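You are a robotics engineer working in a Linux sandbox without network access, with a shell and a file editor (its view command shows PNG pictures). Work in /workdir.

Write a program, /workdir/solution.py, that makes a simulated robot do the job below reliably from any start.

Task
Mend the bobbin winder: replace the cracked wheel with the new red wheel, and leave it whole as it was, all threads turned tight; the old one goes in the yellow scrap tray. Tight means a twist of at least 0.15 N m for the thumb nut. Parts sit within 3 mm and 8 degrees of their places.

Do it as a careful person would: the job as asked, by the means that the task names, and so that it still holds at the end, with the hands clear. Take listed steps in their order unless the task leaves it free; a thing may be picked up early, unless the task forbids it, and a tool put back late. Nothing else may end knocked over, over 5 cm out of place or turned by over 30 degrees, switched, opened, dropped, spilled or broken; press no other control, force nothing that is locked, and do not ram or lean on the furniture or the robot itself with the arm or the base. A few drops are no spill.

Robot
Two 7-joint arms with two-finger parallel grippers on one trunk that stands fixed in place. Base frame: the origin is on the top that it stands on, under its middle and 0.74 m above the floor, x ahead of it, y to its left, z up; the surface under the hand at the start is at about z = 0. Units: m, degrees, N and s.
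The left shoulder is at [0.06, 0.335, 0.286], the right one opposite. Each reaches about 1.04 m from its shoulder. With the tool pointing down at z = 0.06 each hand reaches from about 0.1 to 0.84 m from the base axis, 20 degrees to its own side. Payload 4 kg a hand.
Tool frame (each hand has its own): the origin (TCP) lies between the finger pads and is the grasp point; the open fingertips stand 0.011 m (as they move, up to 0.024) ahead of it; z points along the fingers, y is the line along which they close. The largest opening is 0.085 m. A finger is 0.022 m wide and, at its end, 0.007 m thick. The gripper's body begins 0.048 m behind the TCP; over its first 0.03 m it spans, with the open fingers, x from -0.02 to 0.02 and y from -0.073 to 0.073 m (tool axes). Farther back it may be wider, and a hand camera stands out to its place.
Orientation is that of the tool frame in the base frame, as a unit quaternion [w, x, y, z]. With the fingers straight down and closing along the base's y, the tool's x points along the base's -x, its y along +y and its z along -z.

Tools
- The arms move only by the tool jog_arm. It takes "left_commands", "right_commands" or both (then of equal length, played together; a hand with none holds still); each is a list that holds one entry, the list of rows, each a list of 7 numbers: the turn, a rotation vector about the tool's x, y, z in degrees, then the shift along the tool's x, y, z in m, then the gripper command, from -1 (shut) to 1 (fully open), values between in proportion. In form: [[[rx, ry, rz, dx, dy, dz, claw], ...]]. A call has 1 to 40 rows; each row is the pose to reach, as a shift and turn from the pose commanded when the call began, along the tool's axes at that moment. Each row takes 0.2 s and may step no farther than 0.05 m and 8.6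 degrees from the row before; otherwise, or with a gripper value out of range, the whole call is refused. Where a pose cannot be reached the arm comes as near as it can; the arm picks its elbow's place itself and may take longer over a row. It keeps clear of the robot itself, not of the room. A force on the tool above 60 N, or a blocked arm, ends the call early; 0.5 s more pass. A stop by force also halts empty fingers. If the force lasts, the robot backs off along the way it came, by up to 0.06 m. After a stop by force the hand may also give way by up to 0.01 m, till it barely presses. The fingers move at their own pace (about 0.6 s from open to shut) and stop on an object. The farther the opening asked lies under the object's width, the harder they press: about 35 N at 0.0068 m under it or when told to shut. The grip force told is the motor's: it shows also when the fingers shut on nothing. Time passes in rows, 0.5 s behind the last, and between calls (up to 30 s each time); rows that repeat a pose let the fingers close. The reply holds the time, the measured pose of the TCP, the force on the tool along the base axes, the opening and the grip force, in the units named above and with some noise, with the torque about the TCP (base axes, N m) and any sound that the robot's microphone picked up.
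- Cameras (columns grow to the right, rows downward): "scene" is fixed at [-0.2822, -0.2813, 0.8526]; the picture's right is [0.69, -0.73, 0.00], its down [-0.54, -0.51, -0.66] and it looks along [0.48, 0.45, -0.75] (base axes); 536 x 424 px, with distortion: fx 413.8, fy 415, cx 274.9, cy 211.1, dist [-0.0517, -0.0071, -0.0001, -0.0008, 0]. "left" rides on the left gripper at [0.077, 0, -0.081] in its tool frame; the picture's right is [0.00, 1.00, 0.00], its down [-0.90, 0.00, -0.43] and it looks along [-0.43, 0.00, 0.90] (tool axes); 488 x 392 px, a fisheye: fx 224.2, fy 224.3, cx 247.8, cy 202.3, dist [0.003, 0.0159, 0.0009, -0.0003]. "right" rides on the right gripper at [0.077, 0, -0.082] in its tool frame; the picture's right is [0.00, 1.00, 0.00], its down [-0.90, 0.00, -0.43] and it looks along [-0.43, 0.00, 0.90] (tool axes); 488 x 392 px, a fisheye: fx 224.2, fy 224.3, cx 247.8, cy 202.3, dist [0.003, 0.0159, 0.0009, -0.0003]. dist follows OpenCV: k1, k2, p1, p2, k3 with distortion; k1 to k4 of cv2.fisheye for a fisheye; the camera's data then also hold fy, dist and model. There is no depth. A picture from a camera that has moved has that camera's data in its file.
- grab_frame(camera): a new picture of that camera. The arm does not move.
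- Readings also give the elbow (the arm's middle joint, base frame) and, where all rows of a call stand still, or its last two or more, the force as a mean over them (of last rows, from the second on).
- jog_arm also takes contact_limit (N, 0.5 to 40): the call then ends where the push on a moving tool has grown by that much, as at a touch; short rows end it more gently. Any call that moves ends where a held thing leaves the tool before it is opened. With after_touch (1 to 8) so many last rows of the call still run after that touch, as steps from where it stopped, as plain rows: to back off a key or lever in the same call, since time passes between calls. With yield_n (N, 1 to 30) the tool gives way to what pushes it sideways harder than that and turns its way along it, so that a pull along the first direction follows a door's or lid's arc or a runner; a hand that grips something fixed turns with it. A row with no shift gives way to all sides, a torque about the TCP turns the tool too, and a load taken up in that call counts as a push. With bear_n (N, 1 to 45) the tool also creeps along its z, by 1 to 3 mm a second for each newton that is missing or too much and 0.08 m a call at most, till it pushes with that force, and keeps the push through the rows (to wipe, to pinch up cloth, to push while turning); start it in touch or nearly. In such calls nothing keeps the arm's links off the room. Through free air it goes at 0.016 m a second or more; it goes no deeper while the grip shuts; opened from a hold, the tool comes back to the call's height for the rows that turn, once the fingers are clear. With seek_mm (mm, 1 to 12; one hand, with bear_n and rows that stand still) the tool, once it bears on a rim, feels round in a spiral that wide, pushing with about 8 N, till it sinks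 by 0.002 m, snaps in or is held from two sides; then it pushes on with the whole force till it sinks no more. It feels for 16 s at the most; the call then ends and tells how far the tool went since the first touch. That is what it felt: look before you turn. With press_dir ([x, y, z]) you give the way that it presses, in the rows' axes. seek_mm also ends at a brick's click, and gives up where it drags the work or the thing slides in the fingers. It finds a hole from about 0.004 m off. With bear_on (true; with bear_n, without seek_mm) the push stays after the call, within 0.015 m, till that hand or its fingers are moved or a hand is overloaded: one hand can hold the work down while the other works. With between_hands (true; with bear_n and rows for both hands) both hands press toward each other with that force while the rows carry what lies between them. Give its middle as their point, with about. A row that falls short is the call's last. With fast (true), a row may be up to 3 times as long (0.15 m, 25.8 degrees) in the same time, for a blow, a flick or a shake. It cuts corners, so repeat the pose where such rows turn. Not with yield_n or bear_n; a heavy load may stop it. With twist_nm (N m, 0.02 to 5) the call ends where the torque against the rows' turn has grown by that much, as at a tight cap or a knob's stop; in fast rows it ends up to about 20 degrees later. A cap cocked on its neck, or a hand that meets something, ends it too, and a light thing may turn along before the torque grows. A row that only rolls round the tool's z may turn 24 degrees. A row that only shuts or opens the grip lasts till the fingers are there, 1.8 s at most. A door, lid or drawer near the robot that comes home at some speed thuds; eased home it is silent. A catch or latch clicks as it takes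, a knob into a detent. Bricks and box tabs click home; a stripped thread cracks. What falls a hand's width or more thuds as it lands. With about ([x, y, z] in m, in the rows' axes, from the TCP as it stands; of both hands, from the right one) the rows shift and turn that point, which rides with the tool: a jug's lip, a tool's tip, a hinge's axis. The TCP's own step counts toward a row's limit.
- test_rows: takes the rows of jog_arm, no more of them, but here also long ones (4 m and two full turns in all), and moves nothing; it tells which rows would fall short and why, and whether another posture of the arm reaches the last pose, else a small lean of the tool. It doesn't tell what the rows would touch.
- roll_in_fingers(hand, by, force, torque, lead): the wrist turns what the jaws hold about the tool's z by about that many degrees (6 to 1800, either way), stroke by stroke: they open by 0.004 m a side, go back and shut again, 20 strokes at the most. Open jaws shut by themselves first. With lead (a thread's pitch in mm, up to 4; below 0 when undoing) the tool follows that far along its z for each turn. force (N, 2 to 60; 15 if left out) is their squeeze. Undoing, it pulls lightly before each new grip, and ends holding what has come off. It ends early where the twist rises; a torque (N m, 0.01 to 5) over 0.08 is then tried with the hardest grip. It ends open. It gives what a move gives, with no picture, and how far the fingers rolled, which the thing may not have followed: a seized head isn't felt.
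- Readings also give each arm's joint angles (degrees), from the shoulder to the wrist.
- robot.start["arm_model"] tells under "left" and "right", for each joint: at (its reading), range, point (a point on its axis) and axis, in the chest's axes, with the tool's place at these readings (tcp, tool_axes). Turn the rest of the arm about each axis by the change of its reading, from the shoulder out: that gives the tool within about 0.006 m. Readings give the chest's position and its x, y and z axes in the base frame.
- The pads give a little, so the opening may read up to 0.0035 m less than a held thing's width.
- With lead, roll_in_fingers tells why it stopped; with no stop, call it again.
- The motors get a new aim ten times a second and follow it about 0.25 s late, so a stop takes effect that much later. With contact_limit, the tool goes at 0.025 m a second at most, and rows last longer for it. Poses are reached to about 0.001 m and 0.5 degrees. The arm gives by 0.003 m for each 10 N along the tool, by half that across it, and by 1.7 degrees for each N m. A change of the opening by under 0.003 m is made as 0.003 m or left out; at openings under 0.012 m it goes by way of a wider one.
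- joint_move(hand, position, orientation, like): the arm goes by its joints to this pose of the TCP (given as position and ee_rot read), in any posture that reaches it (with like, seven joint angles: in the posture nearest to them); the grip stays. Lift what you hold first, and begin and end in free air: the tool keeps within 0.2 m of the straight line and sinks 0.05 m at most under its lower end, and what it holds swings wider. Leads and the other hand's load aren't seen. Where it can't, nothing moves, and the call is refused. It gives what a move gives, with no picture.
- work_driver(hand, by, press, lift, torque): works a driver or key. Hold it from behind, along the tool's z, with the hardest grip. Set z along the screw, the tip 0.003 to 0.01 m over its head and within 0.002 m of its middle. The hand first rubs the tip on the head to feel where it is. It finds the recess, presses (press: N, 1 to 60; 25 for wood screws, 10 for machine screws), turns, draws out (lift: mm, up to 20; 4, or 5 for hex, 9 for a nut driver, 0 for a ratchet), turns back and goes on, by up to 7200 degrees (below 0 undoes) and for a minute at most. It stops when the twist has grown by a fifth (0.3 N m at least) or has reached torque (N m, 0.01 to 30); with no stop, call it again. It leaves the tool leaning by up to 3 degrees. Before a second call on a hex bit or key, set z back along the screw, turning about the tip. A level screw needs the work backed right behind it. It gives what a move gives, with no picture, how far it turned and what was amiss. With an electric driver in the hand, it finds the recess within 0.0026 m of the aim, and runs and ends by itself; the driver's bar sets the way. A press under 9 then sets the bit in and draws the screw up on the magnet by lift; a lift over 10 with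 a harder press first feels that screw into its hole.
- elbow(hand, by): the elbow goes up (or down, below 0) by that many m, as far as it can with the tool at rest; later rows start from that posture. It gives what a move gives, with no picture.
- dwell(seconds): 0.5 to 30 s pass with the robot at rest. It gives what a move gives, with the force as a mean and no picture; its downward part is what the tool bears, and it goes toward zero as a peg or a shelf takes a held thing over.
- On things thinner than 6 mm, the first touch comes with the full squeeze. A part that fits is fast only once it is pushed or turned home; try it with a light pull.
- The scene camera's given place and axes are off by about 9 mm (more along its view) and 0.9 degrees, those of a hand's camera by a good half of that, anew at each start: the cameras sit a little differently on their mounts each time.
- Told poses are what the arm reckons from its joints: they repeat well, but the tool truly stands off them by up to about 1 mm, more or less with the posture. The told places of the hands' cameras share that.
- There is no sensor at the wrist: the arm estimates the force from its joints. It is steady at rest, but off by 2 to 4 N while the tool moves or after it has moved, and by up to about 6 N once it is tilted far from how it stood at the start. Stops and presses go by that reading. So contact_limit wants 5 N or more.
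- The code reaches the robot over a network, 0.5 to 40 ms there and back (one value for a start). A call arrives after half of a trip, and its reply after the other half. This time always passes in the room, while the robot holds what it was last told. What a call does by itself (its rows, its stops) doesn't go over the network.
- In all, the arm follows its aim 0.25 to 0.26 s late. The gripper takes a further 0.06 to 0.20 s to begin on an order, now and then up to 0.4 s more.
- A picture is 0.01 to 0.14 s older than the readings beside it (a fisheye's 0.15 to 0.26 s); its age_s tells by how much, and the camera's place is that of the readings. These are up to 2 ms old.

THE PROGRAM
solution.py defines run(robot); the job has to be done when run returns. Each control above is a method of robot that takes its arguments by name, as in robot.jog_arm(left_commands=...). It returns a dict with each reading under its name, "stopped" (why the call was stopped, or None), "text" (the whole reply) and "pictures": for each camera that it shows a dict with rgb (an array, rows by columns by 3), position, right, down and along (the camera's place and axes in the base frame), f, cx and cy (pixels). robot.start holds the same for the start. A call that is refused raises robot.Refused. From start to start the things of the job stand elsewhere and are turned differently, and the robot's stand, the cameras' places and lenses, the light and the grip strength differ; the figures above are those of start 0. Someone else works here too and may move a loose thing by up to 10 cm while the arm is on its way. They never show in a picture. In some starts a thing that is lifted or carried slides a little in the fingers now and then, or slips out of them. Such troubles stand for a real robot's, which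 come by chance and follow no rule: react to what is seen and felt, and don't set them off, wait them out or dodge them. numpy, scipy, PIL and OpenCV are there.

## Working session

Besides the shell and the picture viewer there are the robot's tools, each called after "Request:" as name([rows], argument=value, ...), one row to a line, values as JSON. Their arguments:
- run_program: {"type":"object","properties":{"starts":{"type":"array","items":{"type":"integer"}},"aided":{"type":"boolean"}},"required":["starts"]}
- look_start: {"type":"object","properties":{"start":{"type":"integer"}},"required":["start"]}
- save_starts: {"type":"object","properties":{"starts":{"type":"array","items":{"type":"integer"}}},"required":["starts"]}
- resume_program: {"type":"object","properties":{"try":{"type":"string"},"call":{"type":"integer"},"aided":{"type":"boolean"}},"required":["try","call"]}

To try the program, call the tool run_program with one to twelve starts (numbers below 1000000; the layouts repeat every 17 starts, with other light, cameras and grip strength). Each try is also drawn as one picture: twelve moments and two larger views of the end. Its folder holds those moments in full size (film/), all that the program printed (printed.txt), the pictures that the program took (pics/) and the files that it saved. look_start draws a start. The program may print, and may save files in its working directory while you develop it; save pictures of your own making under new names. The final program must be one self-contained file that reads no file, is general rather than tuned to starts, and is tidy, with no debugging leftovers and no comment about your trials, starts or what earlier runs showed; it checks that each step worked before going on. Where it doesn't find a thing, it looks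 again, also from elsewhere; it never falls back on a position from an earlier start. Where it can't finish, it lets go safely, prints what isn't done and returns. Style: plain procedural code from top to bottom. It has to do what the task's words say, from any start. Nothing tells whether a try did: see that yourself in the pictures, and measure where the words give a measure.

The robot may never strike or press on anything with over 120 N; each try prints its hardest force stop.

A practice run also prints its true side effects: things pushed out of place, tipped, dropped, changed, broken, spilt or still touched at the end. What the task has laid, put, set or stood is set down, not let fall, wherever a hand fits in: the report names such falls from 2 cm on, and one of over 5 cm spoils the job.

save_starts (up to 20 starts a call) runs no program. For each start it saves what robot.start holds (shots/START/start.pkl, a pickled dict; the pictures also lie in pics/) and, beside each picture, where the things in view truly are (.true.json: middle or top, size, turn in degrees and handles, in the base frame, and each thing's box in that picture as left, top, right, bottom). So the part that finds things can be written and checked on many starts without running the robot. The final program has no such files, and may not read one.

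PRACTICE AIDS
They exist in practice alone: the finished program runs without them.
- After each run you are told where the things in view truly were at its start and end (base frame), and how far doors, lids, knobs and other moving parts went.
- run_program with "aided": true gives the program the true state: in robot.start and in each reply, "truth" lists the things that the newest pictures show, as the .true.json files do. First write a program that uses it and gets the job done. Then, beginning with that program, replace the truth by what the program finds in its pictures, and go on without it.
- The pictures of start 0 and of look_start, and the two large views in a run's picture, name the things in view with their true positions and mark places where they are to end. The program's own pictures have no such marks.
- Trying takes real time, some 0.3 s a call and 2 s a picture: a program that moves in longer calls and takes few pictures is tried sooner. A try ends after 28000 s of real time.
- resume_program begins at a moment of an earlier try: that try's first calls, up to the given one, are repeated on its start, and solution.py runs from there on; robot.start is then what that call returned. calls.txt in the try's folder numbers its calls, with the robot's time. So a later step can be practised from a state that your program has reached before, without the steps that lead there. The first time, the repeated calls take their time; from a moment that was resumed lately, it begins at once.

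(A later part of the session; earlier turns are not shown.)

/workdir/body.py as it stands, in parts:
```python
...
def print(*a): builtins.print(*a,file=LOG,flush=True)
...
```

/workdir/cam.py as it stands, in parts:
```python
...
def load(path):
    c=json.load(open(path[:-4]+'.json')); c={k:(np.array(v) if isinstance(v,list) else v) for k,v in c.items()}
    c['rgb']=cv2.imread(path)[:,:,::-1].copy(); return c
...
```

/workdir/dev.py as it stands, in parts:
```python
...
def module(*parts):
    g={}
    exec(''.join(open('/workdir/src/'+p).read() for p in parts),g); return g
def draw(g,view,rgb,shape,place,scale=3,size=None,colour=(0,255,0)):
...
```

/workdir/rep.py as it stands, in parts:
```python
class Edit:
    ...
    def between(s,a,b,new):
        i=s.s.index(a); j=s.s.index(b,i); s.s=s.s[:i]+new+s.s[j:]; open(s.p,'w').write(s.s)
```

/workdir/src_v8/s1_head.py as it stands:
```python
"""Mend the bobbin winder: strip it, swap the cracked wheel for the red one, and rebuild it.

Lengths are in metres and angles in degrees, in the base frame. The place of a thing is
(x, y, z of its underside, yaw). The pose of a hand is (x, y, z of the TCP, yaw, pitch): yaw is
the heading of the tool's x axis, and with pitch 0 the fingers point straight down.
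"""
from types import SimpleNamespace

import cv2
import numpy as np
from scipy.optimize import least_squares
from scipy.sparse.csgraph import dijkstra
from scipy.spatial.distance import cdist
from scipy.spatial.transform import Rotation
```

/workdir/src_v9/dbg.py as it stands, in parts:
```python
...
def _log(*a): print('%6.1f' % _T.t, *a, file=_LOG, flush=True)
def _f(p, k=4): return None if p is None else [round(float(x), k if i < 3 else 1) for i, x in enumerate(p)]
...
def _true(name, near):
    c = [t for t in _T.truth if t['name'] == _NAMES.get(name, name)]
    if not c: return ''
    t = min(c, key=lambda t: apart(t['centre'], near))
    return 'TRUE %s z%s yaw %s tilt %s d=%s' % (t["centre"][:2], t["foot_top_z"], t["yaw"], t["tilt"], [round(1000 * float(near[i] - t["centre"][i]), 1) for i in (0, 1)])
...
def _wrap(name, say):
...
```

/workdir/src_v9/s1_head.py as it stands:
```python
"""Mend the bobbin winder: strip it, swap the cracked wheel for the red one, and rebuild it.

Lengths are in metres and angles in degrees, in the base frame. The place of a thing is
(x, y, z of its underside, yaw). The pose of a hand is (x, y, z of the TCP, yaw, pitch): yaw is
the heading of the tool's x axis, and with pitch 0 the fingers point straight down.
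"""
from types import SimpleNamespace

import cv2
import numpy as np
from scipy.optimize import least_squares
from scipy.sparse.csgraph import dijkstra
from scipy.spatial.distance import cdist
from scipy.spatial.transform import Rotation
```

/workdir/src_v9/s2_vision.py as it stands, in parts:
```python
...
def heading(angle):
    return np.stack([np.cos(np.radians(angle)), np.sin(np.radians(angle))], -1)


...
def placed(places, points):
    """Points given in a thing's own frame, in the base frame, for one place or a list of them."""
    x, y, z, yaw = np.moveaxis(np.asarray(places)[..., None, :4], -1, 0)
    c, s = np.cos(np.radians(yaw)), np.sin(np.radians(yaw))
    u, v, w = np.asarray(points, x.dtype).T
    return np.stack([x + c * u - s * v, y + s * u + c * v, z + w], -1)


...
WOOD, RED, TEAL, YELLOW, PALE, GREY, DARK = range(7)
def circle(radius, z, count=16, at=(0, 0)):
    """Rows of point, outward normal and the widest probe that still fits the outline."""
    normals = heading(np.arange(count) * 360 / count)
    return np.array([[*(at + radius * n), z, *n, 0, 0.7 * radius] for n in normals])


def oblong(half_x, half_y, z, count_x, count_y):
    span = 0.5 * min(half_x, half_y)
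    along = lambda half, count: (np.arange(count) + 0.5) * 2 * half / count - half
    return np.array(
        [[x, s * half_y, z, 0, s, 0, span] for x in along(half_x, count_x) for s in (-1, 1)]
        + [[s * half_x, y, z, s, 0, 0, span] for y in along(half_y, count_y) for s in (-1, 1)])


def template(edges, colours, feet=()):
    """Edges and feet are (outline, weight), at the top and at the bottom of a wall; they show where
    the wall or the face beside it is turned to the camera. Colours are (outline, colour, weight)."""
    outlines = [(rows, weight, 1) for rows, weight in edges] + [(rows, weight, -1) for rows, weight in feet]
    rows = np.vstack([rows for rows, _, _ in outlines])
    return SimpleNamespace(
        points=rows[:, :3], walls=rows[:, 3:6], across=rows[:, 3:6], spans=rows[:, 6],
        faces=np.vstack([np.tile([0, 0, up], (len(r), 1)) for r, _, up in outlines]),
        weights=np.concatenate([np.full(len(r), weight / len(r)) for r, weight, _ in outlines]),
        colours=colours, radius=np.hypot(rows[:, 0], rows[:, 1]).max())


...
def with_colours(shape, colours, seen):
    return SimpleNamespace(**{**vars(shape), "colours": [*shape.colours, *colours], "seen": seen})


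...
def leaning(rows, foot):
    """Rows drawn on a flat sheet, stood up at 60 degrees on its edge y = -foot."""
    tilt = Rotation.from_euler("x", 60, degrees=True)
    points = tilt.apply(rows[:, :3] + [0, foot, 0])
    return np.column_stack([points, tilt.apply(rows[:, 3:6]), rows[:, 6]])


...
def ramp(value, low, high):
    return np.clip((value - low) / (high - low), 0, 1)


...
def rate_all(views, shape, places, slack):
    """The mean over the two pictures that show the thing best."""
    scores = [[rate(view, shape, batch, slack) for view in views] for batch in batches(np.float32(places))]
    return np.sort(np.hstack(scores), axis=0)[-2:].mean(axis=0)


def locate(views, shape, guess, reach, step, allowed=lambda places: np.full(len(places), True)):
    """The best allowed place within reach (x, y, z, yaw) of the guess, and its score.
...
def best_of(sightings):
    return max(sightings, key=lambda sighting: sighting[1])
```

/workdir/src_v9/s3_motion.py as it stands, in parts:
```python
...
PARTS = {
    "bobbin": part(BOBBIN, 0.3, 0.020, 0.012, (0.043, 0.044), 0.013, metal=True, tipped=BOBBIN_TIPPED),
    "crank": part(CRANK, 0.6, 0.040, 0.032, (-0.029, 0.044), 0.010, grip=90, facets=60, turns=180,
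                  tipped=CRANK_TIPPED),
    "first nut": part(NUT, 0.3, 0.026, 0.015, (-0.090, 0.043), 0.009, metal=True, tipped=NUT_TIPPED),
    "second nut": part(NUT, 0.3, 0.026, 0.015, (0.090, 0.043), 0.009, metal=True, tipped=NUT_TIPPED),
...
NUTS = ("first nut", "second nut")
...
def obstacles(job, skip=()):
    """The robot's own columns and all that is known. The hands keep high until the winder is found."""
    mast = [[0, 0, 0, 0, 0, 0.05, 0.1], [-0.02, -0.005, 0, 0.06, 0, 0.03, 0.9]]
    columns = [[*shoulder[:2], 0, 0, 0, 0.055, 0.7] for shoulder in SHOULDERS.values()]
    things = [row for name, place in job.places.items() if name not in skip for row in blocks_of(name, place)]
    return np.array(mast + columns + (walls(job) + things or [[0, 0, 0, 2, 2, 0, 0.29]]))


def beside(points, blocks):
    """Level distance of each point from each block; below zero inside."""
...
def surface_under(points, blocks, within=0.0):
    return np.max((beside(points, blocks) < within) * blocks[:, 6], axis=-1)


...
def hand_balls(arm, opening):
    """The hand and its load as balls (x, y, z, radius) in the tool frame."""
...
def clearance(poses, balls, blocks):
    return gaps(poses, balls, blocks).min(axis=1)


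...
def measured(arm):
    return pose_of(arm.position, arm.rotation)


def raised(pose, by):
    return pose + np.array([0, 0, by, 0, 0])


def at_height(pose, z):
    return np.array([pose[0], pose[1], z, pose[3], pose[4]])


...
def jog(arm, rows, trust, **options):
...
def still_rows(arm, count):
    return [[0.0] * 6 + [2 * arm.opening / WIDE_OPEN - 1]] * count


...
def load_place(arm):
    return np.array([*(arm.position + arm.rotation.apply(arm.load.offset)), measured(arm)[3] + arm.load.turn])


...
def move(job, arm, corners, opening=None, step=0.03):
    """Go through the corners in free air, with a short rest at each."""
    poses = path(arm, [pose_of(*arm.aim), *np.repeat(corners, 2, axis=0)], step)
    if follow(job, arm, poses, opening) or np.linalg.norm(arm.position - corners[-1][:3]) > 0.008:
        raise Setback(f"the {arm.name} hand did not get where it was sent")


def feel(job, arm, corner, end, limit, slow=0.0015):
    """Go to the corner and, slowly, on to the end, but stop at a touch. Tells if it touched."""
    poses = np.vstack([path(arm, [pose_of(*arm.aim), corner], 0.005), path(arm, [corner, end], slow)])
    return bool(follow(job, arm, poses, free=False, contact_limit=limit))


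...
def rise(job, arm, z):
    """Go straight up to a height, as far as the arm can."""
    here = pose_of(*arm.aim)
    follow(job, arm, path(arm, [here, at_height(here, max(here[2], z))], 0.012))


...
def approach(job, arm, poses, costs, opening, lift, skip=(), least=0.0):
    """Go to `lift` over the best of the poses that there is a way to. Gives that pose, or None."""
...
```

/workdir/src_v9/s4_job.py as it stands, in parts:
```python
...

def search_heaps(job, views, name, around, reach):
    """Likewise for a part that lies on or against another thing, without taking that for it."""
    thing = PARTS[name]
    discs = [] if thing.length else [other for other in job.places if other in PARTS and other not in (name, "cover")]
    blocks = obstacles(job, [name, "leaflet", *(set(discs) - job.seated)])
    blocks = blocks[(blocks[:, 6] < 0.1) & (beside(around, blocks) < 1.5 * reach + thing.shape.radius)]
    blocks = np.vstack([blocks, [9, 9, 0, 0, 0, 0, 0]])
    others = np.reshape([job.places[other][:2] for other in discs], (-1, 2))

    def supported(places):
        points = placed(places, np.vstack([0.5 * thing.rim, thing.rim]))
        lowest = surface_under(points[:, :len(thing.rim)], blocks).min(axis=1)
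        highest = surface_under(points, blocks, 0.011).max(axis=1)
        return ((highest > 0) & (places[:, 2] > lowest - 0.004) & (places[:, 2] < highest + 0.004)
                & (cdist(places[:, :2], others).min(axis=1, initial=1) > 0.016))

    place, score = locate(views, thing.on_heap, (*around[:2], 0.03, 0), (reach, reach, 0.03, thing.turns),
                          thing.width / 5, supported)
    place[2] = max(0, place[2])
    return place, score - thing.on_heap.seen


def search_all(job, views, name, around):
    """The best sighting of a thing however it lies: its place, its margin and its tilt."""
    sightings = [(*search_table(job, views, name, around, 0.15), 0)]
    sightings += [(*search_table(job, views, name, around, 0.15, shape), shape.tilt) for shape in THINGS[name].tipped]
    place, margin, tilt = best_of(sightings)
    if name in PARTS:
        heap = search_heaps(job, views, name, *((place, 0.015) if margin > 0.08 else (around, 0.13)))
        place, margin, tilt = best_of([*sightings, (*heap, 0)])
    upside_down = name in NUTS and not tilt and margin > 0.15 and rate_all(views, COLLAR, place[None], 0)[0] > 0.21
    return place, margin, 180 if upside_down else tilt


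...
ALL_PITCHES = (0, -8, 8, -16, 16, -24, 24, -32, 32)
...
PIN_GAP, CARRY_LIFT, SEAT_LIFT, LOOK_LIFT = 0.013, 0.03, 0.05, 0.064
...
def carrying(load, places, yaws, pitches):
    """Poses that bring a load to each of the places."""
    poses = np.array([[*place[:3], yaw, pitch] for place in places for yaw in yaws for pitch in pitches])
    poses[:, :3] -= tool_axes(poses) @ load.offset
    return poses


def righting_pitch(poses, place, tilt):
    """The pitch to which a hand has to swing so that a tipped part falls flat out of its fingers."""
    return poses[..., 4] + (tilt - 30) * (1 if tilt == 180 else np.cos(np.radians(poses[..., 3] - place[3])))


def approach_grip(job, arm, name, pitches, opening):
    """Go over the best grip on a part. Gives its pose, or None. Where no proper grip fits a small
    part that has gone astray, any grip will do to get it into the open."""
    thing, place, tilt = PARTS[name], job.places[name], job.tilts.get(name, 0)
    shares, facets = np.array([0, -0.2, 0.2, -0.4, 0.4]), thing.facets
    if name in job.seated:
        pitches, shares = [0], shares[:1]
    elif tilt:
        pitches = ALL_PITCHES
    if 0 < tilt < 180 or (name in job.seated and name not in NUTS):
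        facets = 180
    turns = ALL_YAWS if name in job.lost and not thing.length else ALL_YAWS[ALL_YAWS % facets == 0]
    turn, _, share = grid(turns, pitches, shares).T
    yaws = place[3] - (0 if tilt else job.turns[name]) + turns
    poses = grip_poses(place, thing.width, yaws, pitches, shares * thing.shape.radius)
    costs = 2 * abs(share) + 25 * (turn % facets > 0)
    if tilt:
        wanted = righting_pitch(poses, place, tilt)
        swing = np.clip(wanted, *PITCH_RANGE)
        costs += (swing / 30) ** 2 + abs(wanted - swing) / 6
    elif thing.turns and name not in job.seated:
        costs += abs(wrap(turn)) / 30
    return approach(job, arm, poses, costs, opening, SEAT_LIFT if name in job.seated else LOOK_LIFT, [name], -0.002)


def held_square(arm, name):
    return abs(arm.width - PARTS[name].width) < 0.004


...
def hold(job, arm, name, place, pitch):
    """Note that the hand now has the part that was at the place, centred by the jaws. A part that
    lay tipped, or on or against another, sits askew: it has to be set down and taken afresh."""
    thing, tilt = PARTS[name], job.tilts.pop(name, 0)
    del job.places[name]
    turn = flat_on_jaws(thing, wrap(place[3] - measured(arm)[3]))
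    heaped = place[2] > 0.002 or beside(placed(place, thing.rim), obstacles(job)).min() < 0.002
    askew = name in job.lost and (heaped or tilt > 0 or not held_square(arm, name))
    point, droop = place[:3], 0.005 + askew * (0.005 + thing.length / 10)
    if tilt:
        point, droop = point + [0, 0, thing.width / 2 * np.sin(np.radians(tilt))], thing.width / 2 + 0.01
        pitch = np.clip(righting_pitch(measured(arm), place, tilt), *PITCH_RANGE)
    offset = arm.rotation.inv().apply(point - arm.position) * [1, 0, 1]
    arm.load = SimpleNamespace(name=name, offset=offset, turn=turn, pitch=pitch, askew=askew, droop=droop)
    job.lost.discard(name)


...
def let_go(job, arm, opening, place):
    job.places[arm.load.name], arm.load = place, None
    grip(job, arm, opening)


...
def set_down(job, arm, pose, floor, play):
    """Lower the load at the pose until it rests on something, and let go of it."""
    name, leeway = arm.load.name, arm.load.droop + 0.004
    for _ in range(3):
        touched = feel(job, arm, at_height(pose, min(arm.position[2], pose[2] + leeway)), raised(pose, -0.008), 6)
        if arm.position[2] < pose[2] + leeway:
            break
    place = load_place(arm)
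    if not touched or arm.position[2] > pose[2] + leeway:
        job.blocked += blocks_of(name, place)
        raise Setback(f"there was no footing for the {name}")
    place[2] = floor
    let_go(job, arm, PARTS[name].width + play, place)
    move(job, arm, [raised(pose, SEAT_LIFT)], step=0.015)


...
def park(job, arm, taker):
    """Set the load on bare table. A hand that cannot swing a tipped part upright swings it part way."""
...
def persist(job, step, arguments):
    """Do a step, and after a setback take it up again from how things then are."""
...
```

```bash
cd /workdir && cat rep.py && cat > t31.py <<'EOF'
import dev, numpy as np, pickle, time
from cam import load
from types import SimpleNamespace
g=dev.module('s1_head.py','s2_vision.py','s3_motion.py','s4_job.py')
D='runs/037_start2024/pics/'
def pic(n): return load(D+'%03d_left.png'%n)
views=[g['make_view'](pic(n),np.zeros(6)) for n in (24,27,32,36)]
w=np.array([0.2303,-0.2516,0,-44.6])
e=[g['locate'](views,g['WINDER'],w+[0,0,0,f],(0.024,0.024,0.018,5),0.008) for f in (0,180)]
mount,w=g['fit_mount'](views,g['best_of'](e)[0]); print(mount,w)
pickle.dump((mount,w),open('/tmp/m2024.pkl','wb'))
EOF
python3 t31.py
```

```text
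class Edit:
    def __init__(s,p): s.p='/workdir/src/'+p; s.s=open(s.p).read()
    def __call__(s,a,b):
        assert s.s.count(a)==1,(s.s.count(a),a); s.s=s.s.replace(a,b); open(s.p,'w').write(s.s)
    def between(s,a,b,new):
        i=s.s.index(a); j=s.s.index(b,i); s.s=s.s[:i]+new+s.s[j:]; open(s.p,'w').write(s.s)
[-0.00524158 -0.00045724  0.00483093  0.00626856  0.00559221 -0.00262717] [  0.22951237  -0.25164276   0.         -44.55210824]
```

```bash
cd /workdir && cat > /tmp/e1.py <<'EOF'
from rep import Edit
e=Edit('s2_vision.py')
e.between('def tipped(radius','def leaning(rows','''def tip_over(shape, axis, tilt):
    """A template, drawn about its middle, turned about a level axis and stood on z = 0."""
    turn = Rotation.from_euler(axis, tilt, degrees=True).apply
    middle = np.array([0, 0, -turn(shape.points)[:, 2].min()])
    colours = [(turn(rows[:, :3]) + middle, colour, weight) for rows, colour, weight in shape.colours]
    return SimpleNamespace(**{
        **vars(shape), "tilt": tilt, "points": turn(shape.points) + middle, "colours": colours,
        "walls": turn(shape.walls), "faces": turn(shape.faces), "across": turn(shape.walls + shape.faces) / 2 ** 0.5})


def tipped(radius, height, colour, tilt, edges=(), feet=()):
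    """A disc, maybe with further outlines, that lies tipped on the bare table."""
    shape = template([(circle(radius, height / 2, 20), 1), *edges], [(circle(0.6 * radius, 0, 8), colour, 0.3)],
                     [(circle(radius, -height / 2, 20), 1), *feet])
    return with_colours(tip_over(shape, "y", tilt), [(circle(1.3 * radius + 0.008, 0), WOOD, 0.2)], 0.8)


''')
e('''WINDER = template(''','''PLATE = template([(oblong(0.104, 0.022, 0.0045, 12, 4), 1)], [(oblong(0.099, 0.015, 0, 12, 0), PALE, 0.3)],
                 [(oblong(0.104, 0.022, -0.0045, 12, 4), 1)])
COVER_PROPPED = [with_colours(tip_over(PLATE, "x", tilt), [], 0.55) for tilt in range(30, 91, 10)]
WINDER = template(''')
EOF
PYTHONPATH=. python3 /tmp/e1.py && cat > t32.py <<'EOF'
import dev, numpy as np, pickle, time, cv2
from cam import load
from types import SimpleNamespace
g=dev.module('s1_head.py','s2_vision.py','s3_motion.py','s4_job.py')
D='runs/037_start2024/pics/'
def pic(n): return load(D+'%03d_left.png'%n)
mount,w=pickle.load(open('/tmp/m2024.pkl','rb'))
ims=[]
for ns in ((198,201,204),(209,212,215),(233,236,239),(255,260,263),(280,283,286)):
    views=[g['make_view'](pic(n),mount) for n in ns]
    out=[]
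    for sh in g['COVER_PROPPED']:
        t=time.time()
        p,s=g['locate'](views,sh,(0.225,-0.258,0.03,0),(0.02,0.02,0.02,180),0.0088)
        out.append((p,s,sh)); print(sh.tilt,np.round(p,4),round(s,2),end=' | ')
    p,s=g['locate'](views,g['COVER'],(0.225,-0.258,0.03,0),(0.02,0.02,0.03,180),0.0088); print('\nflat',np.round(p,4),round(s,2))
    p,s,sh=g['best_of'](out)
    if len(ims)<3: ims+=[dev.draw(g,v,pic(n)['rgb'],sh,p,2,(520,420)) for v,n in zip(views,ns)]
cv2.imwrite('/tmp/o.png',np.hstack(ims))
EOF
python3 t32.py
```

```text
30 [ 2.299000e-01 -2.524000e-01  1.630000e-02  1.351239e+02] 0.66 | 40 [ 2.358000e-01 -2.309000e-01  1.200000e-03  1.362696e+02] 0.67 | 50 [ 2.45800e-01 -2.38600e-01  3.90000e-03  1.35526e+02] 0.68 | 60 [ 2.12200e-01 -2.67000e-01  4.00000e-03 -4.45254e+01] 0.78 | 70 [ 2.25900e-01 -2.59000e-01  3.15000e-02 -4.42775e+01] 0.84 | 80 [ 2.23400e-01 -2.66500e-01  4.80000e-03 -4.41279e+01] 0.74 | 90 [ 2.344000e-01 -2.574000e-01  3.050000e-02  1.361714e+02] 0.7 | 
flat [ 2.37000e-01 -2.51700e-01  3.66000e-02 -4.41279e+01] 0.65
30 [ 2.21100e-01 -2.62700e-01  4.04000e-02 -4.24819e+01] 0.64 | 40 [ 2.377000e-01 -2.582000e-01  1.070000e-02  1.369709e+02] 0.62 | 50 [ 2.25600e-01 -2.53600e-01  3.88000e-02 -4.51753e+01] 0.62 | 60 [ 2.13800e-01 -2.67000e-01  1.23000e-02 -4.54232e+01] 0.75 | 70 [ 2.25500e-01 -2.58600e-01  3.04000e-02 -4.30805e+01] 0.71 | 80 [ 2.367000e-01 -2.558000e-01  3.290000e-02  1.376677e+02] 0.65 | 90 [ 2.409000e-01 -2.622000e-01  2.500000e-02  1.374198e+02] 0.6 | 
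flat [ 2.240000e-01 -2.647000e-01  1.370000e-02  1.366716e+02] 0.67
30 [ 2.417000e-01 -2.419000e-01  1.870000e-02  1.350257e+02] 0.66 | 40 [ 2.425000e-01 -2.366000e-01  3.700000e-03  1.358721e+02] 0.67 | 50 [ 2.464000e-01 -2.388000e-01  4.500000e-03  1.355728e+02] 0.68 | 60 [ 2.12800e-01 -2.67700e-01  2.80000e-03 -4.45768e+01] 0.78 | 70 [ 2.26500e-01 -2.58700e-01  3.22000e-02 -4.42775e+01] 0.84 | 80 [ 2.24000e-01 -2.67100e-01  4.30000e-03 -4.42775e+01] 0.73 | 90 [ 2.222000e-01 -2.458000e-01  2.840000e-02  1.357225e+02] 0.69 | 
flat [  0.2383  -0.2482   0.0466 -44.4272] 0.65
30 [ 2.394000e-01 -2.633000e-01  2.050000e-02  1.345254e+02] 0.62 | 40 [ 2.401000e-01 -2.643000e-01  2.020000e-02  1.366716e+02] 0.61 | 50 [ 2.11100e-01 -2.62100e-01  7.80000e-03 -4.54232e+01] 0.61 | 60 [ 2.22900e-01 -2.57700e-01  3.65000e-02 -4.54746e+01] 0.7 | 70 [ 2.25800e-01 -2.58600e-01  2.84000e-02 -4.33797e+01] 0.73 | 80 [ 2.401000e-01 -2.572000e-01  2.500000e-02  1.370692e+02] 0.65 | 90 [ 2.28000e-01 -2.50200e-01  2.22000e-02 -4.26316e+01] 0.66 | 
flat [ 2.21700e-01 -2.63200e-01  9.30000e-03 -4.37773e+01] 0.67
30 [ 2.38500e-01 -2.62300e-01  1.77000e-02  1.34675e+02] 0.65 | 40 [ 2.433000e-01 -2.388000e-01  3.700000e-03  1.360217e+02] 0.65 | 50 [ 2.406000e-01 -2.369000e-01  2.800000e-03  1.364706e+02] 0.66 | 60 [ 2.09500e-01 -2.64700e-01  7.00000e-03 -4.47264e+01] 0.74 | 70 [ 2.25300e-01 -2.58300e-01  3.30000e-02 -4.44272e+01] 0.79 | 80 [ 2.17300e-01 -2.60900e-01  6.40000e-03 -4.44272e+01] 0.68 | 90 [ 2.39800e-01 -2.63900e-01  2.84000e-02 -4.44272e+01] 0.69 | 
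flat [  0.2383  -0.2488   0.0492 -44.7264] 0.64
```

View /tmp/o.png

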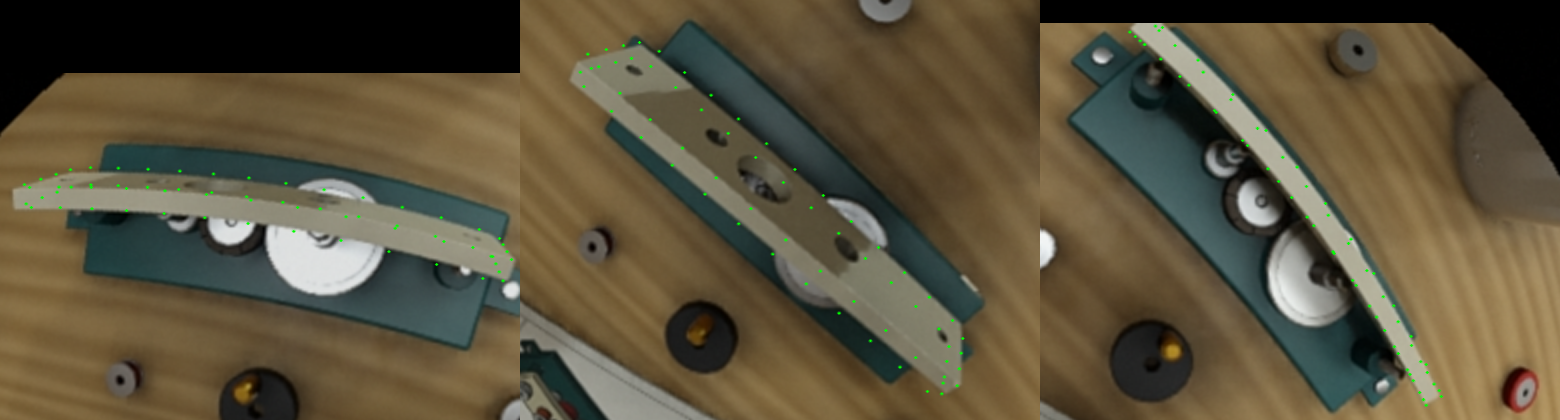

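```bash
cd /workdir && cat > t32.py <<'EOF'
import dev, numpy as np, pickle, time, cv2, sys
from cam import load
from types import SimpleNamespace
from multiprocessing import Pool
g=dev.module('s1_head.py','s2_vision.py','s3_motion.py','s4_job.py')
cv2.setNumThreads(1)
D='runs/037_start2024/pics/'
def pic(n): return load(D+'%03d_left.png'%n)
mount,w=pickle.load(open('/tmp/m2024.pkl','rb'))
ob,PALE=g['oblong'],g['PALE']
def rate_all(views, shape, places, slack):
    scores = [[g['rate'](view, shape, batch, slack) for view in views] for batch in g['batches'](np.float32(places))]
    return np.hstack(scores).mean(axis=0)
g['rate_all']=rate_all
def shapes(wt):
    P=g['template']([(ob(0.104,0.022,0.0045,12,4),1)],[(ob(0.1,0.018,s*0.002,10,2),PALE,wt/2) for s in (-1,1)],[(ob(0.104,0.022,-0.0045,12,4),1)])
    return [g['tip_over'](P,'x',t) for t in (0,20,30,40,50,60,70,80,90)]
def one(a):
    ns,wt=a
    views=[g['make_view'](pic(n),mount) for n in ns]; txt=f'{ns[0]} w{wt}: '
    for sh in shapes(wt):
        p,s=g['locate'](views,sh,(0.225,-0.258,0.03,0),(0.02,0.02,0.02,180),0.0088)
        txt+='%d:%.2f(%d,%d,%d,%s) '%(sh.tilt,s,1000*(p[0]-.225),1000*(p[1]+.258),1000*p[2],'ok' if abs(g['wrap'](p[3]+44))<20 else 'rev')
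    return txt
if __name__=='__main__':
    jobs=[(ns,wt) for wt in (0.3,0.8) for ns in ((198,201,204),(209,212,215),(219,223,227),(233,236,239),(255,260,263),(280,283,286))]
    for t in Pool(4).map(one,jobs): print(t)
EOF
nproc; time python3 t32.py
```

```text
2
198 w0.3: 0:0.58(8,7,28,rev) 20:0.58(6,9,26,rev) 30:0.59(4,5,16,rev) 40:0.60(18,19,1,rev) 50:0.63(19,18,8,rev) 60:0.69(-11,-9,5,ok) 70:0.78(0,0,32,ok) 80:0.63(0,4,29,ok) 90:0.65(9,0,30,rev) 
209 w0.3: 0:0.63(0,-6,12,rev) 20:0.61(-5,-3,11,ok) 30:0.57(-1,-5,12,ok) 40:0.58(-3,-7,12,ok) 50:0.59(-8,-8,8,ok) 60:0.66(-11,-9,11,ok) 70:0.68(0,0,30,ok) 80:0.58(1,2,29,ok) 90:0.55(7,1,32,ok) 
219 w0.3: 0:0.65(11,19,10,ok) 20:0.69(15,20,10,rev) 30:0.69(15,19,9,rev) 40:0.67(15,19,23,rev) 50:0.71(-8,-7,1,ok) 60:0.76(3,3,42,ok) 70:0.87(-4,0,21,ok) 80:0.77(0,3,25,ok) 90:0.75(0,5,16,rev) 
233 w0.3: 0:0.58(8,7,28,ok) 20:0.58(12,3,27,rev) 30:0.59(5,6,15,rev) 40:0.60(18,19,1,rev) 50:0.63(20,19,2,rev) 60:0.68(-11,-9,4,ok) 70:0.78(1,0,31,ok) 80:0.63(0,4,28,ok) 90:0.64(9,0,30,ok) 
255 w0.3: 0:0.66(-6,-2,10,rev) 20:0.62(-6,-2,8,ok) 30:0.58(-7,-2,8,ok) 40:0.57(-10,-1,10,ok) 50:0.59(-11,-6,5,ok) 60:0.64(-2,0,36,ok) 70:0.71(0,0,30,ok) 80:0.60(-2,-2,16,ok) 90:0.59(3,7,22,ok) 
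280 w0.3: 0:0.57(-1,-8,5,rev) 20:0.57(15,2,30,rev) 30:0.59(-7,-2,5,ok) 40:0.59(16,20,1,rev) 50:0.64(17,20,8,rev) 60:0.68(-13,-8,7,ok) 70:0.74(0,-1,32,ok) 80:0.62(-6,-3,7,ok) 90:0.62(-3,11,28,rev) 
198 w0.8: 0:0.97(8,6,31,rev) 20:1.02(3,7,8,rev) 30:1.01(6,4,16,rev) 40:1.00(5,3,18,rev) 50:1.02(19,19,3,rev) 60:1.11(-11,-9,5,ok) 70:1.25(0,0,31,ok) 80:1.07(0,-4,23,ok) 90:1.05(-1,10,27,rev) 
209 w0.8: 0:1.03(-7,0,11,ok) 20:1.02(-5,-2,10,ok) 30:0.97(6,3,21,rev) 40:0.94(4,7,8,rev) 50:0.98(-10,-6,8,ok) 60:1.10(-10,-10,10,ok) 70:1.12(0,0,30,ok) 80:0.98(6,7,30,rev) 90:0.93(6,2,30,ok) 
219 w0.8: 0:1.07(15,14,56,ok) 20:1.10(13,15,45,rev) 30:1.12(13,12,39,rev) 40:1.09(14,13,40,rev) 50:1.18(-8,-8,1,ok) 60:1.25(-7,-3,15,ok) 70:1.36(-4,0,20,ok) 80:1.23(1,1,28,ok) 90:1.18(0,5,16,rev) 
233 w0.8: 0:0.98(8,7,28,rev) 20:1.01(3,6,8,rev) 30:1.00(5,7,20,rev) 40:0.99(6,2,17,rev) 50:1.03(19,20,2,rev) 60:1.12(-11,-9,4,ok) 70:1.25(1,0,31,ok) 80:1.06(0,4,28,ok) 90:1.04(-1,10,27,ok) 
255 w0.8: 0:1.07(-6,-2,10,rev) 20:1.04(-6,-2,8,ok) 30:0.98(-6,-2,8,ok) 40:0.95(-10,-1,10,ok) 50:0.99(-9,-7,7,ok) 60:1.09(-2,0,35,ok) 70:1.15(0,-1,31,ok) 80:1.01(12,2,30,rev) 90:0.96(3,6,26,ok) 
280 w0.8: 0:0.95(8,4,36,rev) 20:0.99(-6,0,9,ok) 30:1.00(-8,-2,3,ok) 40:0.97(5,3,17,rev) 50:1.04(-7,-10,2,ok) 60:1.12(-13,-9,5,ok) 70:1.22(0,-1,32,ok) 80:1.03(0,4,31,ok) 90:1.01(0,8,29,rev) 
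real	0m43.410s
user	1m23.730s
sys	0m0.259s
```

```bash
cd /workdir && cat > /tmp/e2.py <<'EOF'
from rep import Edit
e=Edit('s2_vision.py')
e('''def template(edges, colours, feet=()):
    """Edges and feet are (outline, weight), at the top and at the bottom of a wall; they show where
    the wall or the face beside it is turned to the camera. Colours are (outline, colour, weight)."""''',
'''def template(edges, colours, feet=(), pictures=2):
    """Edges and feet are (outline, weight), at the top and at the bottom of a wall; they show where
    the wall or the face beside it is turned to the camera. Colours are (outline, colour, weight).
    The thing has to show in so many of the pictures."""''')
e('''        colours=colours, radius=np.hypot(rows[:, 0], rows[:, 1]).max())''','''        colours=colours, pictures=pictures, radius=np.hypot(rows[:, 0], rows[:, 1]).max())''')
e.between('PLATE = template(','WINDER = template(','''PLATE = template(
    [(oblong(0.104, 0.022, 0.0045, 12, 4), 1)], [(oblong(0.1, 0.018, z, 10, 2), PALE, 0.4) for z in (-0.002, 0.002)],
    feet=[(oblong(0.104, 0.022, -0.0045, 12, 4), 1)], pictures=3)
COVER_PROPPED = [with_colours(tip_over(PLATE, "x", tilt), [], 0.9) for tilt in range(30, 91, 10)]
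''')
e('''    """The mean over the two pictures that show the thing best."""''','''    """The mean over the pictures that show the thing best."""''')
e('''axis=0)[-2:].mean(axis=0)''','''axis=0)[-shape.pictures:].mean(axis=0)''')

e=Edit('s4_job.py')
e('''def search_heaps(job, views, name, around, reach):''','''def low_blocks(job, skip, around, reach):
    """The things near a place that a part may have come to rest on; a far dummy keeps the list from being empty."""
    blocks = obstacles(job, ["leaflet", *skip])
    return np.vstack([blocks[(blocks[:, 6] < 0.1) & (beside(around, blocks) < reach)], [9, 9, 0, 0, 0, 0, 0]])


def search_heaps(job, views, name, around, reach):''')
e('''    blocks = obstacles(job, [name, "leaflet", *(set(discs) - job.seated)])
    blocks = blocks[(blocks[:, 6] < 0.1) & (beside(around, blocks) < 1.5 * reach + thing.shape.radius)]
    blocks = np.vstack([blocks, [9, 9, 0, 0, 0, 0, 0]])
''','''    blocks = low_blocks(job, [name, *(set(discs) - job.seated)], around, 1.5 * reach + thing.shape.radius)
''')
e('''def search_all(job, views, name, around):''','''def search_propped(job, views, around):
    """The best sighting of the cover on one of its long edges: its place, its margin and its tilt."""
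    blocks = low_blocks(job, ["cover"], around, 0.23)
    for shapes, reach in ((COVER_PROPPED[1::2], 0.08), (COVER_PROPPED, 0.015)):
        sightings = []
        for shape in shapes:
            edge = shape.points[shape.points[:, 2] < 0.001]
            clear = lambda places: surface_under(placed(places, edge), blocks, -0.003).max(axis=1) < places[:, 2] + 0.006
            place, score = locate(views, shape, (*around[:2], 0.02, 0), (reach, reach, 0.02, 180), 0.009, clear)
            sightings.append((np.maximum(place, [-np.inf, -np.inf, 0, -np.inf]), score - shape.seen, shape.tilt))
        around = best_of(sightings)[0]
    return best_of(sightings)


def search_all(job, views, name, around):''')
e('''    upside_down = name in NUTS''','''    if name == "cover" and margin < 0.35:
        return best_of([(place, margin, tilt), search_propped(job, views, around)])
    upside_down = name in NUTS''')
e('''    if tilt:
        wanted = righting_pitch(poses, place, tilt)''','''    if tilt and thing.length:
        poses, costs = edgewise_grips(job, arm, poses, costs, tilt)
    elif tilt:
        wanted = righting_pitch(poses, place, tilt)''')
e('''def approach_grip(job, arm, name, pitches, opening):''','''def edgewise_grips(job, arm, poses, costs, tilt):
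    """The jaws stand a propped cover on edge as they shut, so it may be gripped higher up, and
    nothing else should be between them."""
    lifts = np.array([0, 0.008, 0.016, 0.024]) * np.sin(np.radians(tilt))
    poses, blocks = np.vstack([raised(poses, lift) for lift in lifts]), obstacles(job, ["cover"])
    room = np.min([clearance(poses, hand_balls(arm, opening), blocks) for opening in (0.01, 0.025, 0.04)], axis=0)
    return poses, np.add.outer(60 * lifts, costs).ravel() + 6 * ramp(room, 0.004, -0.002)


def approach_grip(job, arm, name, pitches, opening):''')
e('''    elif tilt:
        pitches = ALL_PITCHES''','''    elif tilt and not thing.length:
        pitches = ALL_PITCHES''')
e('''    if tilt:
        point, droop = point''','''    if tilt and not thing.length:
        point, droop = point''')
e('''    arm.load = SimpleNamespace(name=name, offset=offset, turn=turn, pitch=pitch, askew=askew, droop=droop)
''','''    edgewise = name == "cover" and not held_square(arm, name)
    if edgewise:
        offset[1] = -thing.width / 2 * np.cos(np.radians(turn))
    arm.load = SimpleNamespace(name=name, offset=offset, turn=turn, pitch=pitch, askew=askew, edgewise=edgewise,
                               droop=droop)
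''')
e('''    lay tipped, or on or against another, sits askew: it has to be set down and taken afresh."""''',
'''    lay tipped, or on or against another, sits askew: it has to be set down and taken afresh. The
    place of a cover held edgewise is reckoned beside the fingers, where it will lie once it is flat."""''')
e('''    """Lower the load at the pose until it rests on something, and let go of it."""
    name, leeway = arm.load.name, arm.load.droop + 0.004
''','''    """Lower the load at the pose until it rests on something, and let go of it. The fingers lay a
    cover that stands on edge over onto its underside as they leave."""
    name, edgewise, leeway = arm.load.name, arm.load.edgewise, arm.load.droop + 0.004
''')
e('''    let_go(job, arm, PARTS[name].width + play, place)
    move(job, arm, [raised(pose, SEAT_LIFT)], step=0.015)
''','''    aside = [*(-1.3 * arm.load.offset[1] * heading(pose[3] + 90)), 0, 0, 0]
    let_go(job, arm, (arm.width if edgewise else PARTS[name].width) + play, place)
    if edgewise:
        pose = at_height(pose, 0.052)
        feel(job, arm, pose, pose + aside, 8, 0.003)
        pose = measured(arm)
    move(job, arm, [raised(pose, SEAT_LIFT)], step=0.015)
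''')
EOF
PYTHONPATH=. python3 /tmp/e2.py && cat > src/harness_prop.py <<'EOF'


# ================= practice harness: lets the cover go over the pins (not part of the final program)
def _over_pins(job):
    arm = job.worker; w = job.places['winder']; rng = np.random.default_rng(int(abs(w[0]) * 1e7))
    for cycle in range(3):
        persist(job, fetch, ('cover',)); load = arm.load
        spot = placed(w, [[rng.uniform(-0.012, 0.012), rng.choice([-1, 1]) * rng.uniform(0.004, 0.02), rng.uniform(0.066, 0.08)]])[0]
        pose = approach(job, arm, carrying(load, [spot], w[3] - load.turn + np.array([0, 180]) + rng.uniform(-3, 3), [0]), 0, 0.056, 0.01, least=0.0)
        if pose is None: park(job, arm, arm); _log('RESULT no spot'); return
        move(job, arm, [pose], step=0.01); p = load_place(arm); p[2] = 0.026
        let_go(job, arm, 0.07, p); jog(arm, still_rows(arm, 3), 0.4); job.lost.add('cover'); rise(job, arm, 0.14); _log('DROPPED', _f(p))
        persist(job, take_off, ('cover',)); arm.robot.grab_frame(camera=arm.name); _log('RESULT', job.setbacks, _true('cover', w))
_wrap('slide_clear', lambda r, *a: str(r))
_wrap('search_propped', lambda r, job, views, around: (r[2], _f(r[0]), round(r[1], 2), _true('cover', r[0])))
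STEPS = STEPS[:5] + [('harness', _over_pins, ())]
EOF
./build.sh && cat src/harness_prop.py >> solution.py && cat > t33.py <<'EOF'
import dev, numpy as np, pickle, time, cv2, sys
from cam import load
from types import SimpleNamespace
g=dev.module('s1_head.py','s2_vision.py','s3_motion.py','s4_job.py')
D='runs/037_start2024/pics/'
def pic(n): return load(D+'%03d_left.png'%n)
mount,w=pickle.load(open('/tmp/m2024.pkl','rb'))
job=SimpleNamespace(places={'winder':w,'cracked wheel':g['seat_of'](w,'cracked wheel')},seated={'cracked wheel'})
for ns in ((198,201,204),(209,212,215),(219,223,227),(255,260,263)):
    views=[g['make_view'](pic(n),mount) for n in ns]; t=time.time()
    print(g['search_propped'](job,views,w),time.time()-t)
EOF
python3 t33.py
```

```text
1700 solution.py
(array([ 2.25856115e-01, -2.58809425e-01,  3.15312500e-02, -4.39368163e+01]), 0.3510046535668222, 70) 14.192084074020386
(array([ 2.24842226e-01, -2.58246925e-01,  3.08854167e-02, -4.33246863e+01]), 0.21581299399281095, 70) 13.633914232254028
(array([ 2.20717226e-01, -2.57719147e-01,  2.04791667e-02, -4.45811212e+01]), 0.45939783995358285, 70) 12.944095849990845
(array([ 2.25949865e-01, -2.59219147e-01,  3.11666667e-02, -4.36307513e+01]), 0.2531833334916974, 70) 13.266095638275146
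```

Request:
run_program(starts=[1,2,4,5,7,10], aided=true)

```text
start 1: the program ran to its end; ended at 1569 s after 1216 calls; force stops 0; side effects: none; picture: runs/038_start1/film.png
truly, at the start (base frame, m): drive wheel middle [0.21, -0.231, 0.034], turned -45.0 degrees; red wheel middle [0.001, -0.168, 0.006], turned -28.0 degrees; winder cover middle [0.23, -0.252, 0.039], turned -45.0 degrees; crank wheel middle [0.21, -0.231, 0.06], turned -45.0 degrees; orange bobbin middle [0.261, -0.282, 0.05], turned -45.0 degrees; thumb nut middle [0.167, -0.188, 0.05], turned -45.0 degrees; thumb nut middle [0.294, -0.315, 0.05], turned -45.0 degrees; cracked wheel middle [0.242, -0.263, 0.02], turned -45.0 degrees; winder scrap top [0.421, -0.499, 0.004], turned -45.0 degrees; leaflet middle [0.413, -0.079, 0.133], turned -33.0 degrees; yellow scrap tray middle [0.421, -0.499, 0.013], turned -45.0 degrees
truly, at the end (base frame, m): drive wheel middle [0.21, -0.231, 0.034], turned -44.0 degrees; winding spindle middle [0.261, -0.282, 0.035], turned -45.0 degrees; red wheel middle [0.001, -0.168, 0.006], turned -28.0 degrees; winder cover middle [0.266, -0.196, 0.005], turned -47.0 degrees; crank wheel middle [0.301, -0.164, 0.016], turned -19.0 degrees; orange bobbin middle [0.351, -0.237, 0.006], turned -75.0 degrees; thumb nut middle [0.185, -0.102, 0.007], turned 13.0 degrees; thumb nut middle [0.178, -0.368, 0.007], turned 4.0 degrees; cracked wheel middle [0.242, -0.263, 0.02], turned -45.0 degrees; winder scrap top [0.421, -0.499, 0.004], turned -45.0 degrees; leaflet middle [0.413, -0.079, 0.133], turned -33.0 degrees; yellow scrap tray middle [0.421, -0.499, 0.013], turned -45.0 degrees
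Setback: the first nut slipped out of the fingers.
Setback: the left hand did not get where it was sent.
Setback: the first nut is caught.
Setback: the left hand did not get where it was sent.
Setback: the left hand did not get where it was sent.
Setback: the left hand did not get where it was sent.
Setback: the cover could not be brought within reach.
Setback: the cover could not be brought within reach.
Setback: the cover could not be brought within reach.
Setback: the cover could not be brought within reach.
Setback: the cover could not be brought within reach.
Setback: the cover could not be brought within reach.
Setback: the cover could not be brought within reach.
Setback: the cover could not be brought within reach.
Setback: the cover could not be brought within reach.
Setback: the cover could not be brought within reach.
Stopped because the cover could not be brought within reach. Not done: harness.

start 2: the program ran to its end; ended at 535 s after 337 calls; force stops 0; side effects: none; picture: runs/038_start2/film.png
truly, at the start (base frame, m): drive wheel middle [0.21, -0.231, 0.034], turned -45.0 degrees; red wheel middle [0.073, -0.126, 0.006], turned 15.0 degrees; winder cover middle [0.23, -0.252, 0.039], turned -45.0 degrees; crank wheel middle [0.21, -0.231, 0.06], turned -45.0 degrees; orange bobbin middle [0.261, -0.282, 0.05], turned -45.0 degrees; thumb nut middle [0.167, -0.188, 0.05], turned -45.0 degrees; thumb nut middle [0.294, -0.315, 0.05], turned -45.0 degrees; cracked wheel middle [0.242, -0.263, 0.02], turned -45.0 degrees; winder scrap top [0.367, -0.378, 0.004], turned 32.0 degrees; leaflet middle [0.371, -0.116, 0.133], turned -45.0 degrees; yellow scrap tray middle [0.367, -0.378, 0.013], turned 32.0 degrees
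truly, at the end (base frame, m): drive wheel middle [0.21, -0.232, 0.034], turned -44.0 degrees; winding spindle middle [0.261, -0.282, 0.035], turned -45.0 degrees; red wheel middle [0.073, -0.126, 0.006], turned 15.0 degrees; winder cover middle [0.265, -0.206, 0.011], turned -45.0 degrees; crank wheel middle [0.14, -0.102, 0.016], turned -31.0 degrees; orange bobbin middle [0.081, -0.192, 0.006], turned -45.0 degrees; thumb nut middle [0.02, -0.176, 0.007], turned -29.0 degrees; thumb nut middle [0.005, -0.117, 0.007], turned -15.0 degrees; cracked wheel middle [0.242, -0.263, 0.02], turned -45.0 degrees; winder scrap top [0.367, -0.378, 0.004], turned 32.0 degrees; leaflet middle [0.371, -0.116, 0.133], turned -45.0 degrees; yellow scrap tray middle [0.367, -0.378, 0.013], turned 32.0 degrees
Setback: the cover could not be brought within reach.
Setback: the cover could not be brought within reach.
Setback: the cover could not be brought within reach.
Setback: the cover could not be brought within reach.
Setback: the cover could not be brought within reach.
Setback: the cover could not be brought within reach.
Setback: the cover could not be brought within reach.
Setback: the cover could not be brought within reach.
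Setback: the cover could not be brought within reach.
Setback: the cover could not be brought within reach.
Stopped because the cover could not be brought within reach. Not done: harness.

start 4: the program ran to its end; ended at 771 s after 316 calls; force stops 0; side effects: none; picture: runs/038_start4/film.png
truly, at the start (base frame, m): drive wheel middle [0.21, -0.231, 0.034], turned -45.0 degrees; red wheel middle [0.302, -0.199, 0.006], turned -90.0 degrees; winder cover middle [0.23, -0.252, 0.039], turned -45.0 degrees; crank wheel middle [0.21, -0.231, 0.06], turned -45.0 degrees; orange bobbin middle [0.261, -0.282, 0.05], turned -45.0 degrees; thumb nut middle [0.167, -0.188, 0.05], turned -45.0 degrees; thumb nut middle [0.294, -0.315, 0.05], turned -45.0 degrees; cracked wheel middle [0.242, -0.263, 0.02], turned -45.0 degrees; winder scrap top [0.205, -0.373, 0.004], turned -129.0 degrees; leaflet middle [0.456, -0.109, 0.133], turned -46.0 degrees; yellow scrap tray middle [0.205, -0.373, 0.013], turned -129.0 degrees
truly, at the end (base frame, m): drive wheel middle [0.21, -0.232, 0.034], turned -45.0 degrees; winding spindle middle [0.261, -0.282, 0.035], turned -45.0 degrees; red wheel middle [0.302, -0.199, 0.006], turned -90.0 degrees; winder cover middle [0.262, -0.222, 0.018], turned -48.0 degrees; crank wheel middle [0.245, -0.133, 0.016], turned -15.0 degrees; orange bobbin middle [0.351, -0.252, 0.006], turned -105.0 degrees; thumb nut middle [0.171, -0.102, 0.007], turned -75.0 degrees; thumb nut middle [0.394, -0.282, 0.007], turned 32.0 degrees; cracked wheel middle [0.242, -0.263, 0.02], turned -45.0 degrees; winder scrap top [0.205, -0.373, 0.004], turned -129.0 degrees; leaflet middle [0.456, -0.109, 0.133], turned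 -46.0 degrees
Setback: the cover could not be brought within reach.
Setback: the cover could not be brought within reach.
Setback: the cover could not be brought within reach.
Setback: the cover could not be brought within reach.
Setback: the cover could not be brought within reach.
Setback: the cover could not be brought within reach.
Setback: the cover could not be brought within reach.
Setback: the cover could not be brought within reach.
Setback: the cover could not be brought within reach.
Setback: the cover could not be brought within reach.
Stopped because the cover could not be brought within reach. Not done: harness.

start 5: the program ran to its end; ended at 535 s after 312 calls; force stops 0; side effects: none; picture: runs/038_start5/film.png
truly, at the start (base frame, m): drive wheel middle [0.21, -0.231, 0.034], turned -45.0 degrees; red wheel middle [0.061, -0.168, 0.006], turned 33.0 degrees; winder cover middle [0.23, -0.252, 0.039], turned -45.0 degrees; crank wheel middle [0.21, -0.231, 0.06], turned -45.0 degrees; orange bobbin middle [0.261, -0.282, 0.05], turned -45.0 degrees; thumb nut middle [0.167, -0.188, 0.05], turned -45.0 degrees; thumb nut middle [0.294, -0.315, 0.05], turned -45.0 degrees; cracked wheel middle [0.242, -0.263, 0.02], turned -45.0 degrees; winder scrap top [0.386, -0.348, 0.004], turned 81.0 degrees; leaflet middle [0.414, -0.051, 0.133], turned -41.0 degrees; yellow scrap tray middle [0.386, -0.348, 0.013], turned 81.0 degrees
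truly, at the end (base frame, m): drive wheel middle [0.21, -0.231, 0.034], turned -45.0 degrees; winding spindle middle [0.261, -0.282, 0.035], turned -45.0 degrees; red wheel middle [0.061, -0.168, 0.006], turned 33.0 degrees; winder cover middle [0.276, -0.163, 0.005], turned -45.0 degrees; crank wheel middle [0.141, -0.102, 0.016], turned -15.0 degrees; orange bobbin middle [0.186, -0.357, 0.006], turned -45.0 degrees; thumb nut middle [0.066, -0.102, 0.007], turned -60.0 degrees; thumb nut middle [0.411, -0.251, 0.007], turned -45.0 degrees; cracked wheel middle [0.242, -0.263, 0.02], turned -48.0 degrees; winder scrap top [0.386, -0.348, 0.004], turned 81.0 degrees; leaflet middle [0.414, -0.051, 0.133], turned -41.0 degrees
Setback: the cover was not between the fingers.
Setback: the cover was not between the fingers.
The winder is mended and the cracked wheel is in the tray.

start 7: the program ran to its end; ended at 666 s after 399 calls; force stops 0; side effects: none; picture: runs/038_start7/film.png
truly, at the start (base frame, m): drive wheel middle [0.21, -0.231, 0.034], turned -45.0 degrees; red wheel middle [0.089, -0.113, 0.006], turned -41.0 degrees; winder cover middle [0.23, -0.252, 0.039], turned -45.0 degrees; crank wheel middle [0.21, -0.231, 0.06], turned -45.0 degrees; orange bobbin middle [0.261, -0.282, 0.05], turned -45.0 degrees; thumb nut middle [0.167, -0.188, 0.05], turned -45.0 degrees; thumb nut middle [0.294, -0.315, 0.05], turned -45.0 degrees; cracked wheel middle [0.242, -0.263, 0.02], turned -45.0 degrees; winder scrap top [0.421, -0.499, 0.004], turned -45.0 degrees; leaflet middle [0.365, 0.015, 0.133], turned -62.0 degrees; yellow scrap tray middle [0.421, -0.499, 0.013], turned -45.0 degrees
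truly, at the end (base frame, m): drive wheel middle [0.21, -0.231, 0.034], turned -45.0 degrees; winding spindle middle [0.26, -0.282, 0.035], turned -45.0 degrees; red wheel middle [0.089, -0.113, 0.006], turned -41.0 degrees; winder cover middle [0.2, -0.087, 0.005], turned 135.0 degrees; crank wheel middle [0.337, -0.213, 0.016], turned -48.0 degrees; orange bobbin middle [0.18, -0.364, 0.006], turned -39.0 degrees; thumb nut middle [0.08, -0.191, 0.007], turned -59.0 degrees; thumb nut middle [0.439, -0.251, 0.007], turned 2.0 degrees; cracked wheel middle [0.242, -0.263, 0.02], turned -45.0 degrees; winder scrap top [0.421, -0.499, 0.004], turned -45.0 degrees; leaflet middle [0.365, 0.015, 0.133], turned -62.0 degrees; yellow scrap tray middle [0.421, -0.499, 0.013], turned -45.0 degrees
Setback: the cover was not between the fingers.
Setback: the cover slipped out of the fingers.
The winder is mended and the cracked wheel is in the tray.

start 10: the program ran to its end; ended at 560 s after 329 calls; force stops 0; side effects: none; picture: runs/038_start10/film.png
truly, at the start (base frame, m): drive wheel middle [0.185, 0.088, 0.034], turned -90.0 degrees; winding spindle middle [0.185, 0.016, 0.035], turned -90.0 degrees; red wheel middle [0.029, 0.205, 0.006], turned -111.0 degrees; winder cover middle [0.185, 0.059, 0.039], turned -90.0 degrees; crank wheel middle [0.185, 0.088, 0.06], turned -90.0 degrees; orange bobbin middle [0.185, 0.016, 0.05], turned -90.0 degrees; thumb nut middle [0.185, 0.149, 0.05], turned -90.0 degrees; thumb nut middle [0.185, -0.031, 0.05], turned -90.0 degrees; cracked wheel middle [0.185, 0.043, 0.02], turned -90.0 degrees; winder scrap top [0.233, -0.113, 0.004], turned 50.0 degrees; leaflet middle [0.477, -0.052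, 0.133], turned -97.0 degrees; yellow scrap tray middle [0.233, -0.113, 0.013], turned 50.0 degrees
truly, at the end (base frame, m): drive wheel middle [0.185, 0.088, 0.034], turned -89.0 degrees; winding spindle middle [0.185, 0.016, 0.035], turned -90.0 degrees; red wheel middle [0.029, 0.205, 0.006], turned -111.0 degrees; winder cover middle [0.305, 0.074, 0.005], turned -105.0 degrees; crank wheel middle [0.095, 0.179, 0.016], turned -60.0 degrees; orange bobbin middle [0.015, 0.109, 0.006], turned -78.0 degrees; thumb nut middle [0.231, 0.223, 0.007], turned -41.0 degrees; thumb nut middle [0.11, -0.076, 0.007], turned -24.0 degrees; cracked wheel middle [0.185, 0.043, 0.02], turned -91.0 degrees; winder scrap top [0.233, -0.113, 0.004], turned 50.0 degrees; leaflet middle [0.477, -0.052, 0.133], turned -97.0 degrees; yellow scrap tray middle [0.233, -0.113, 0.013], turned 50.0 degrees
The winder is mended and the cracked wheel is in the tray.
```

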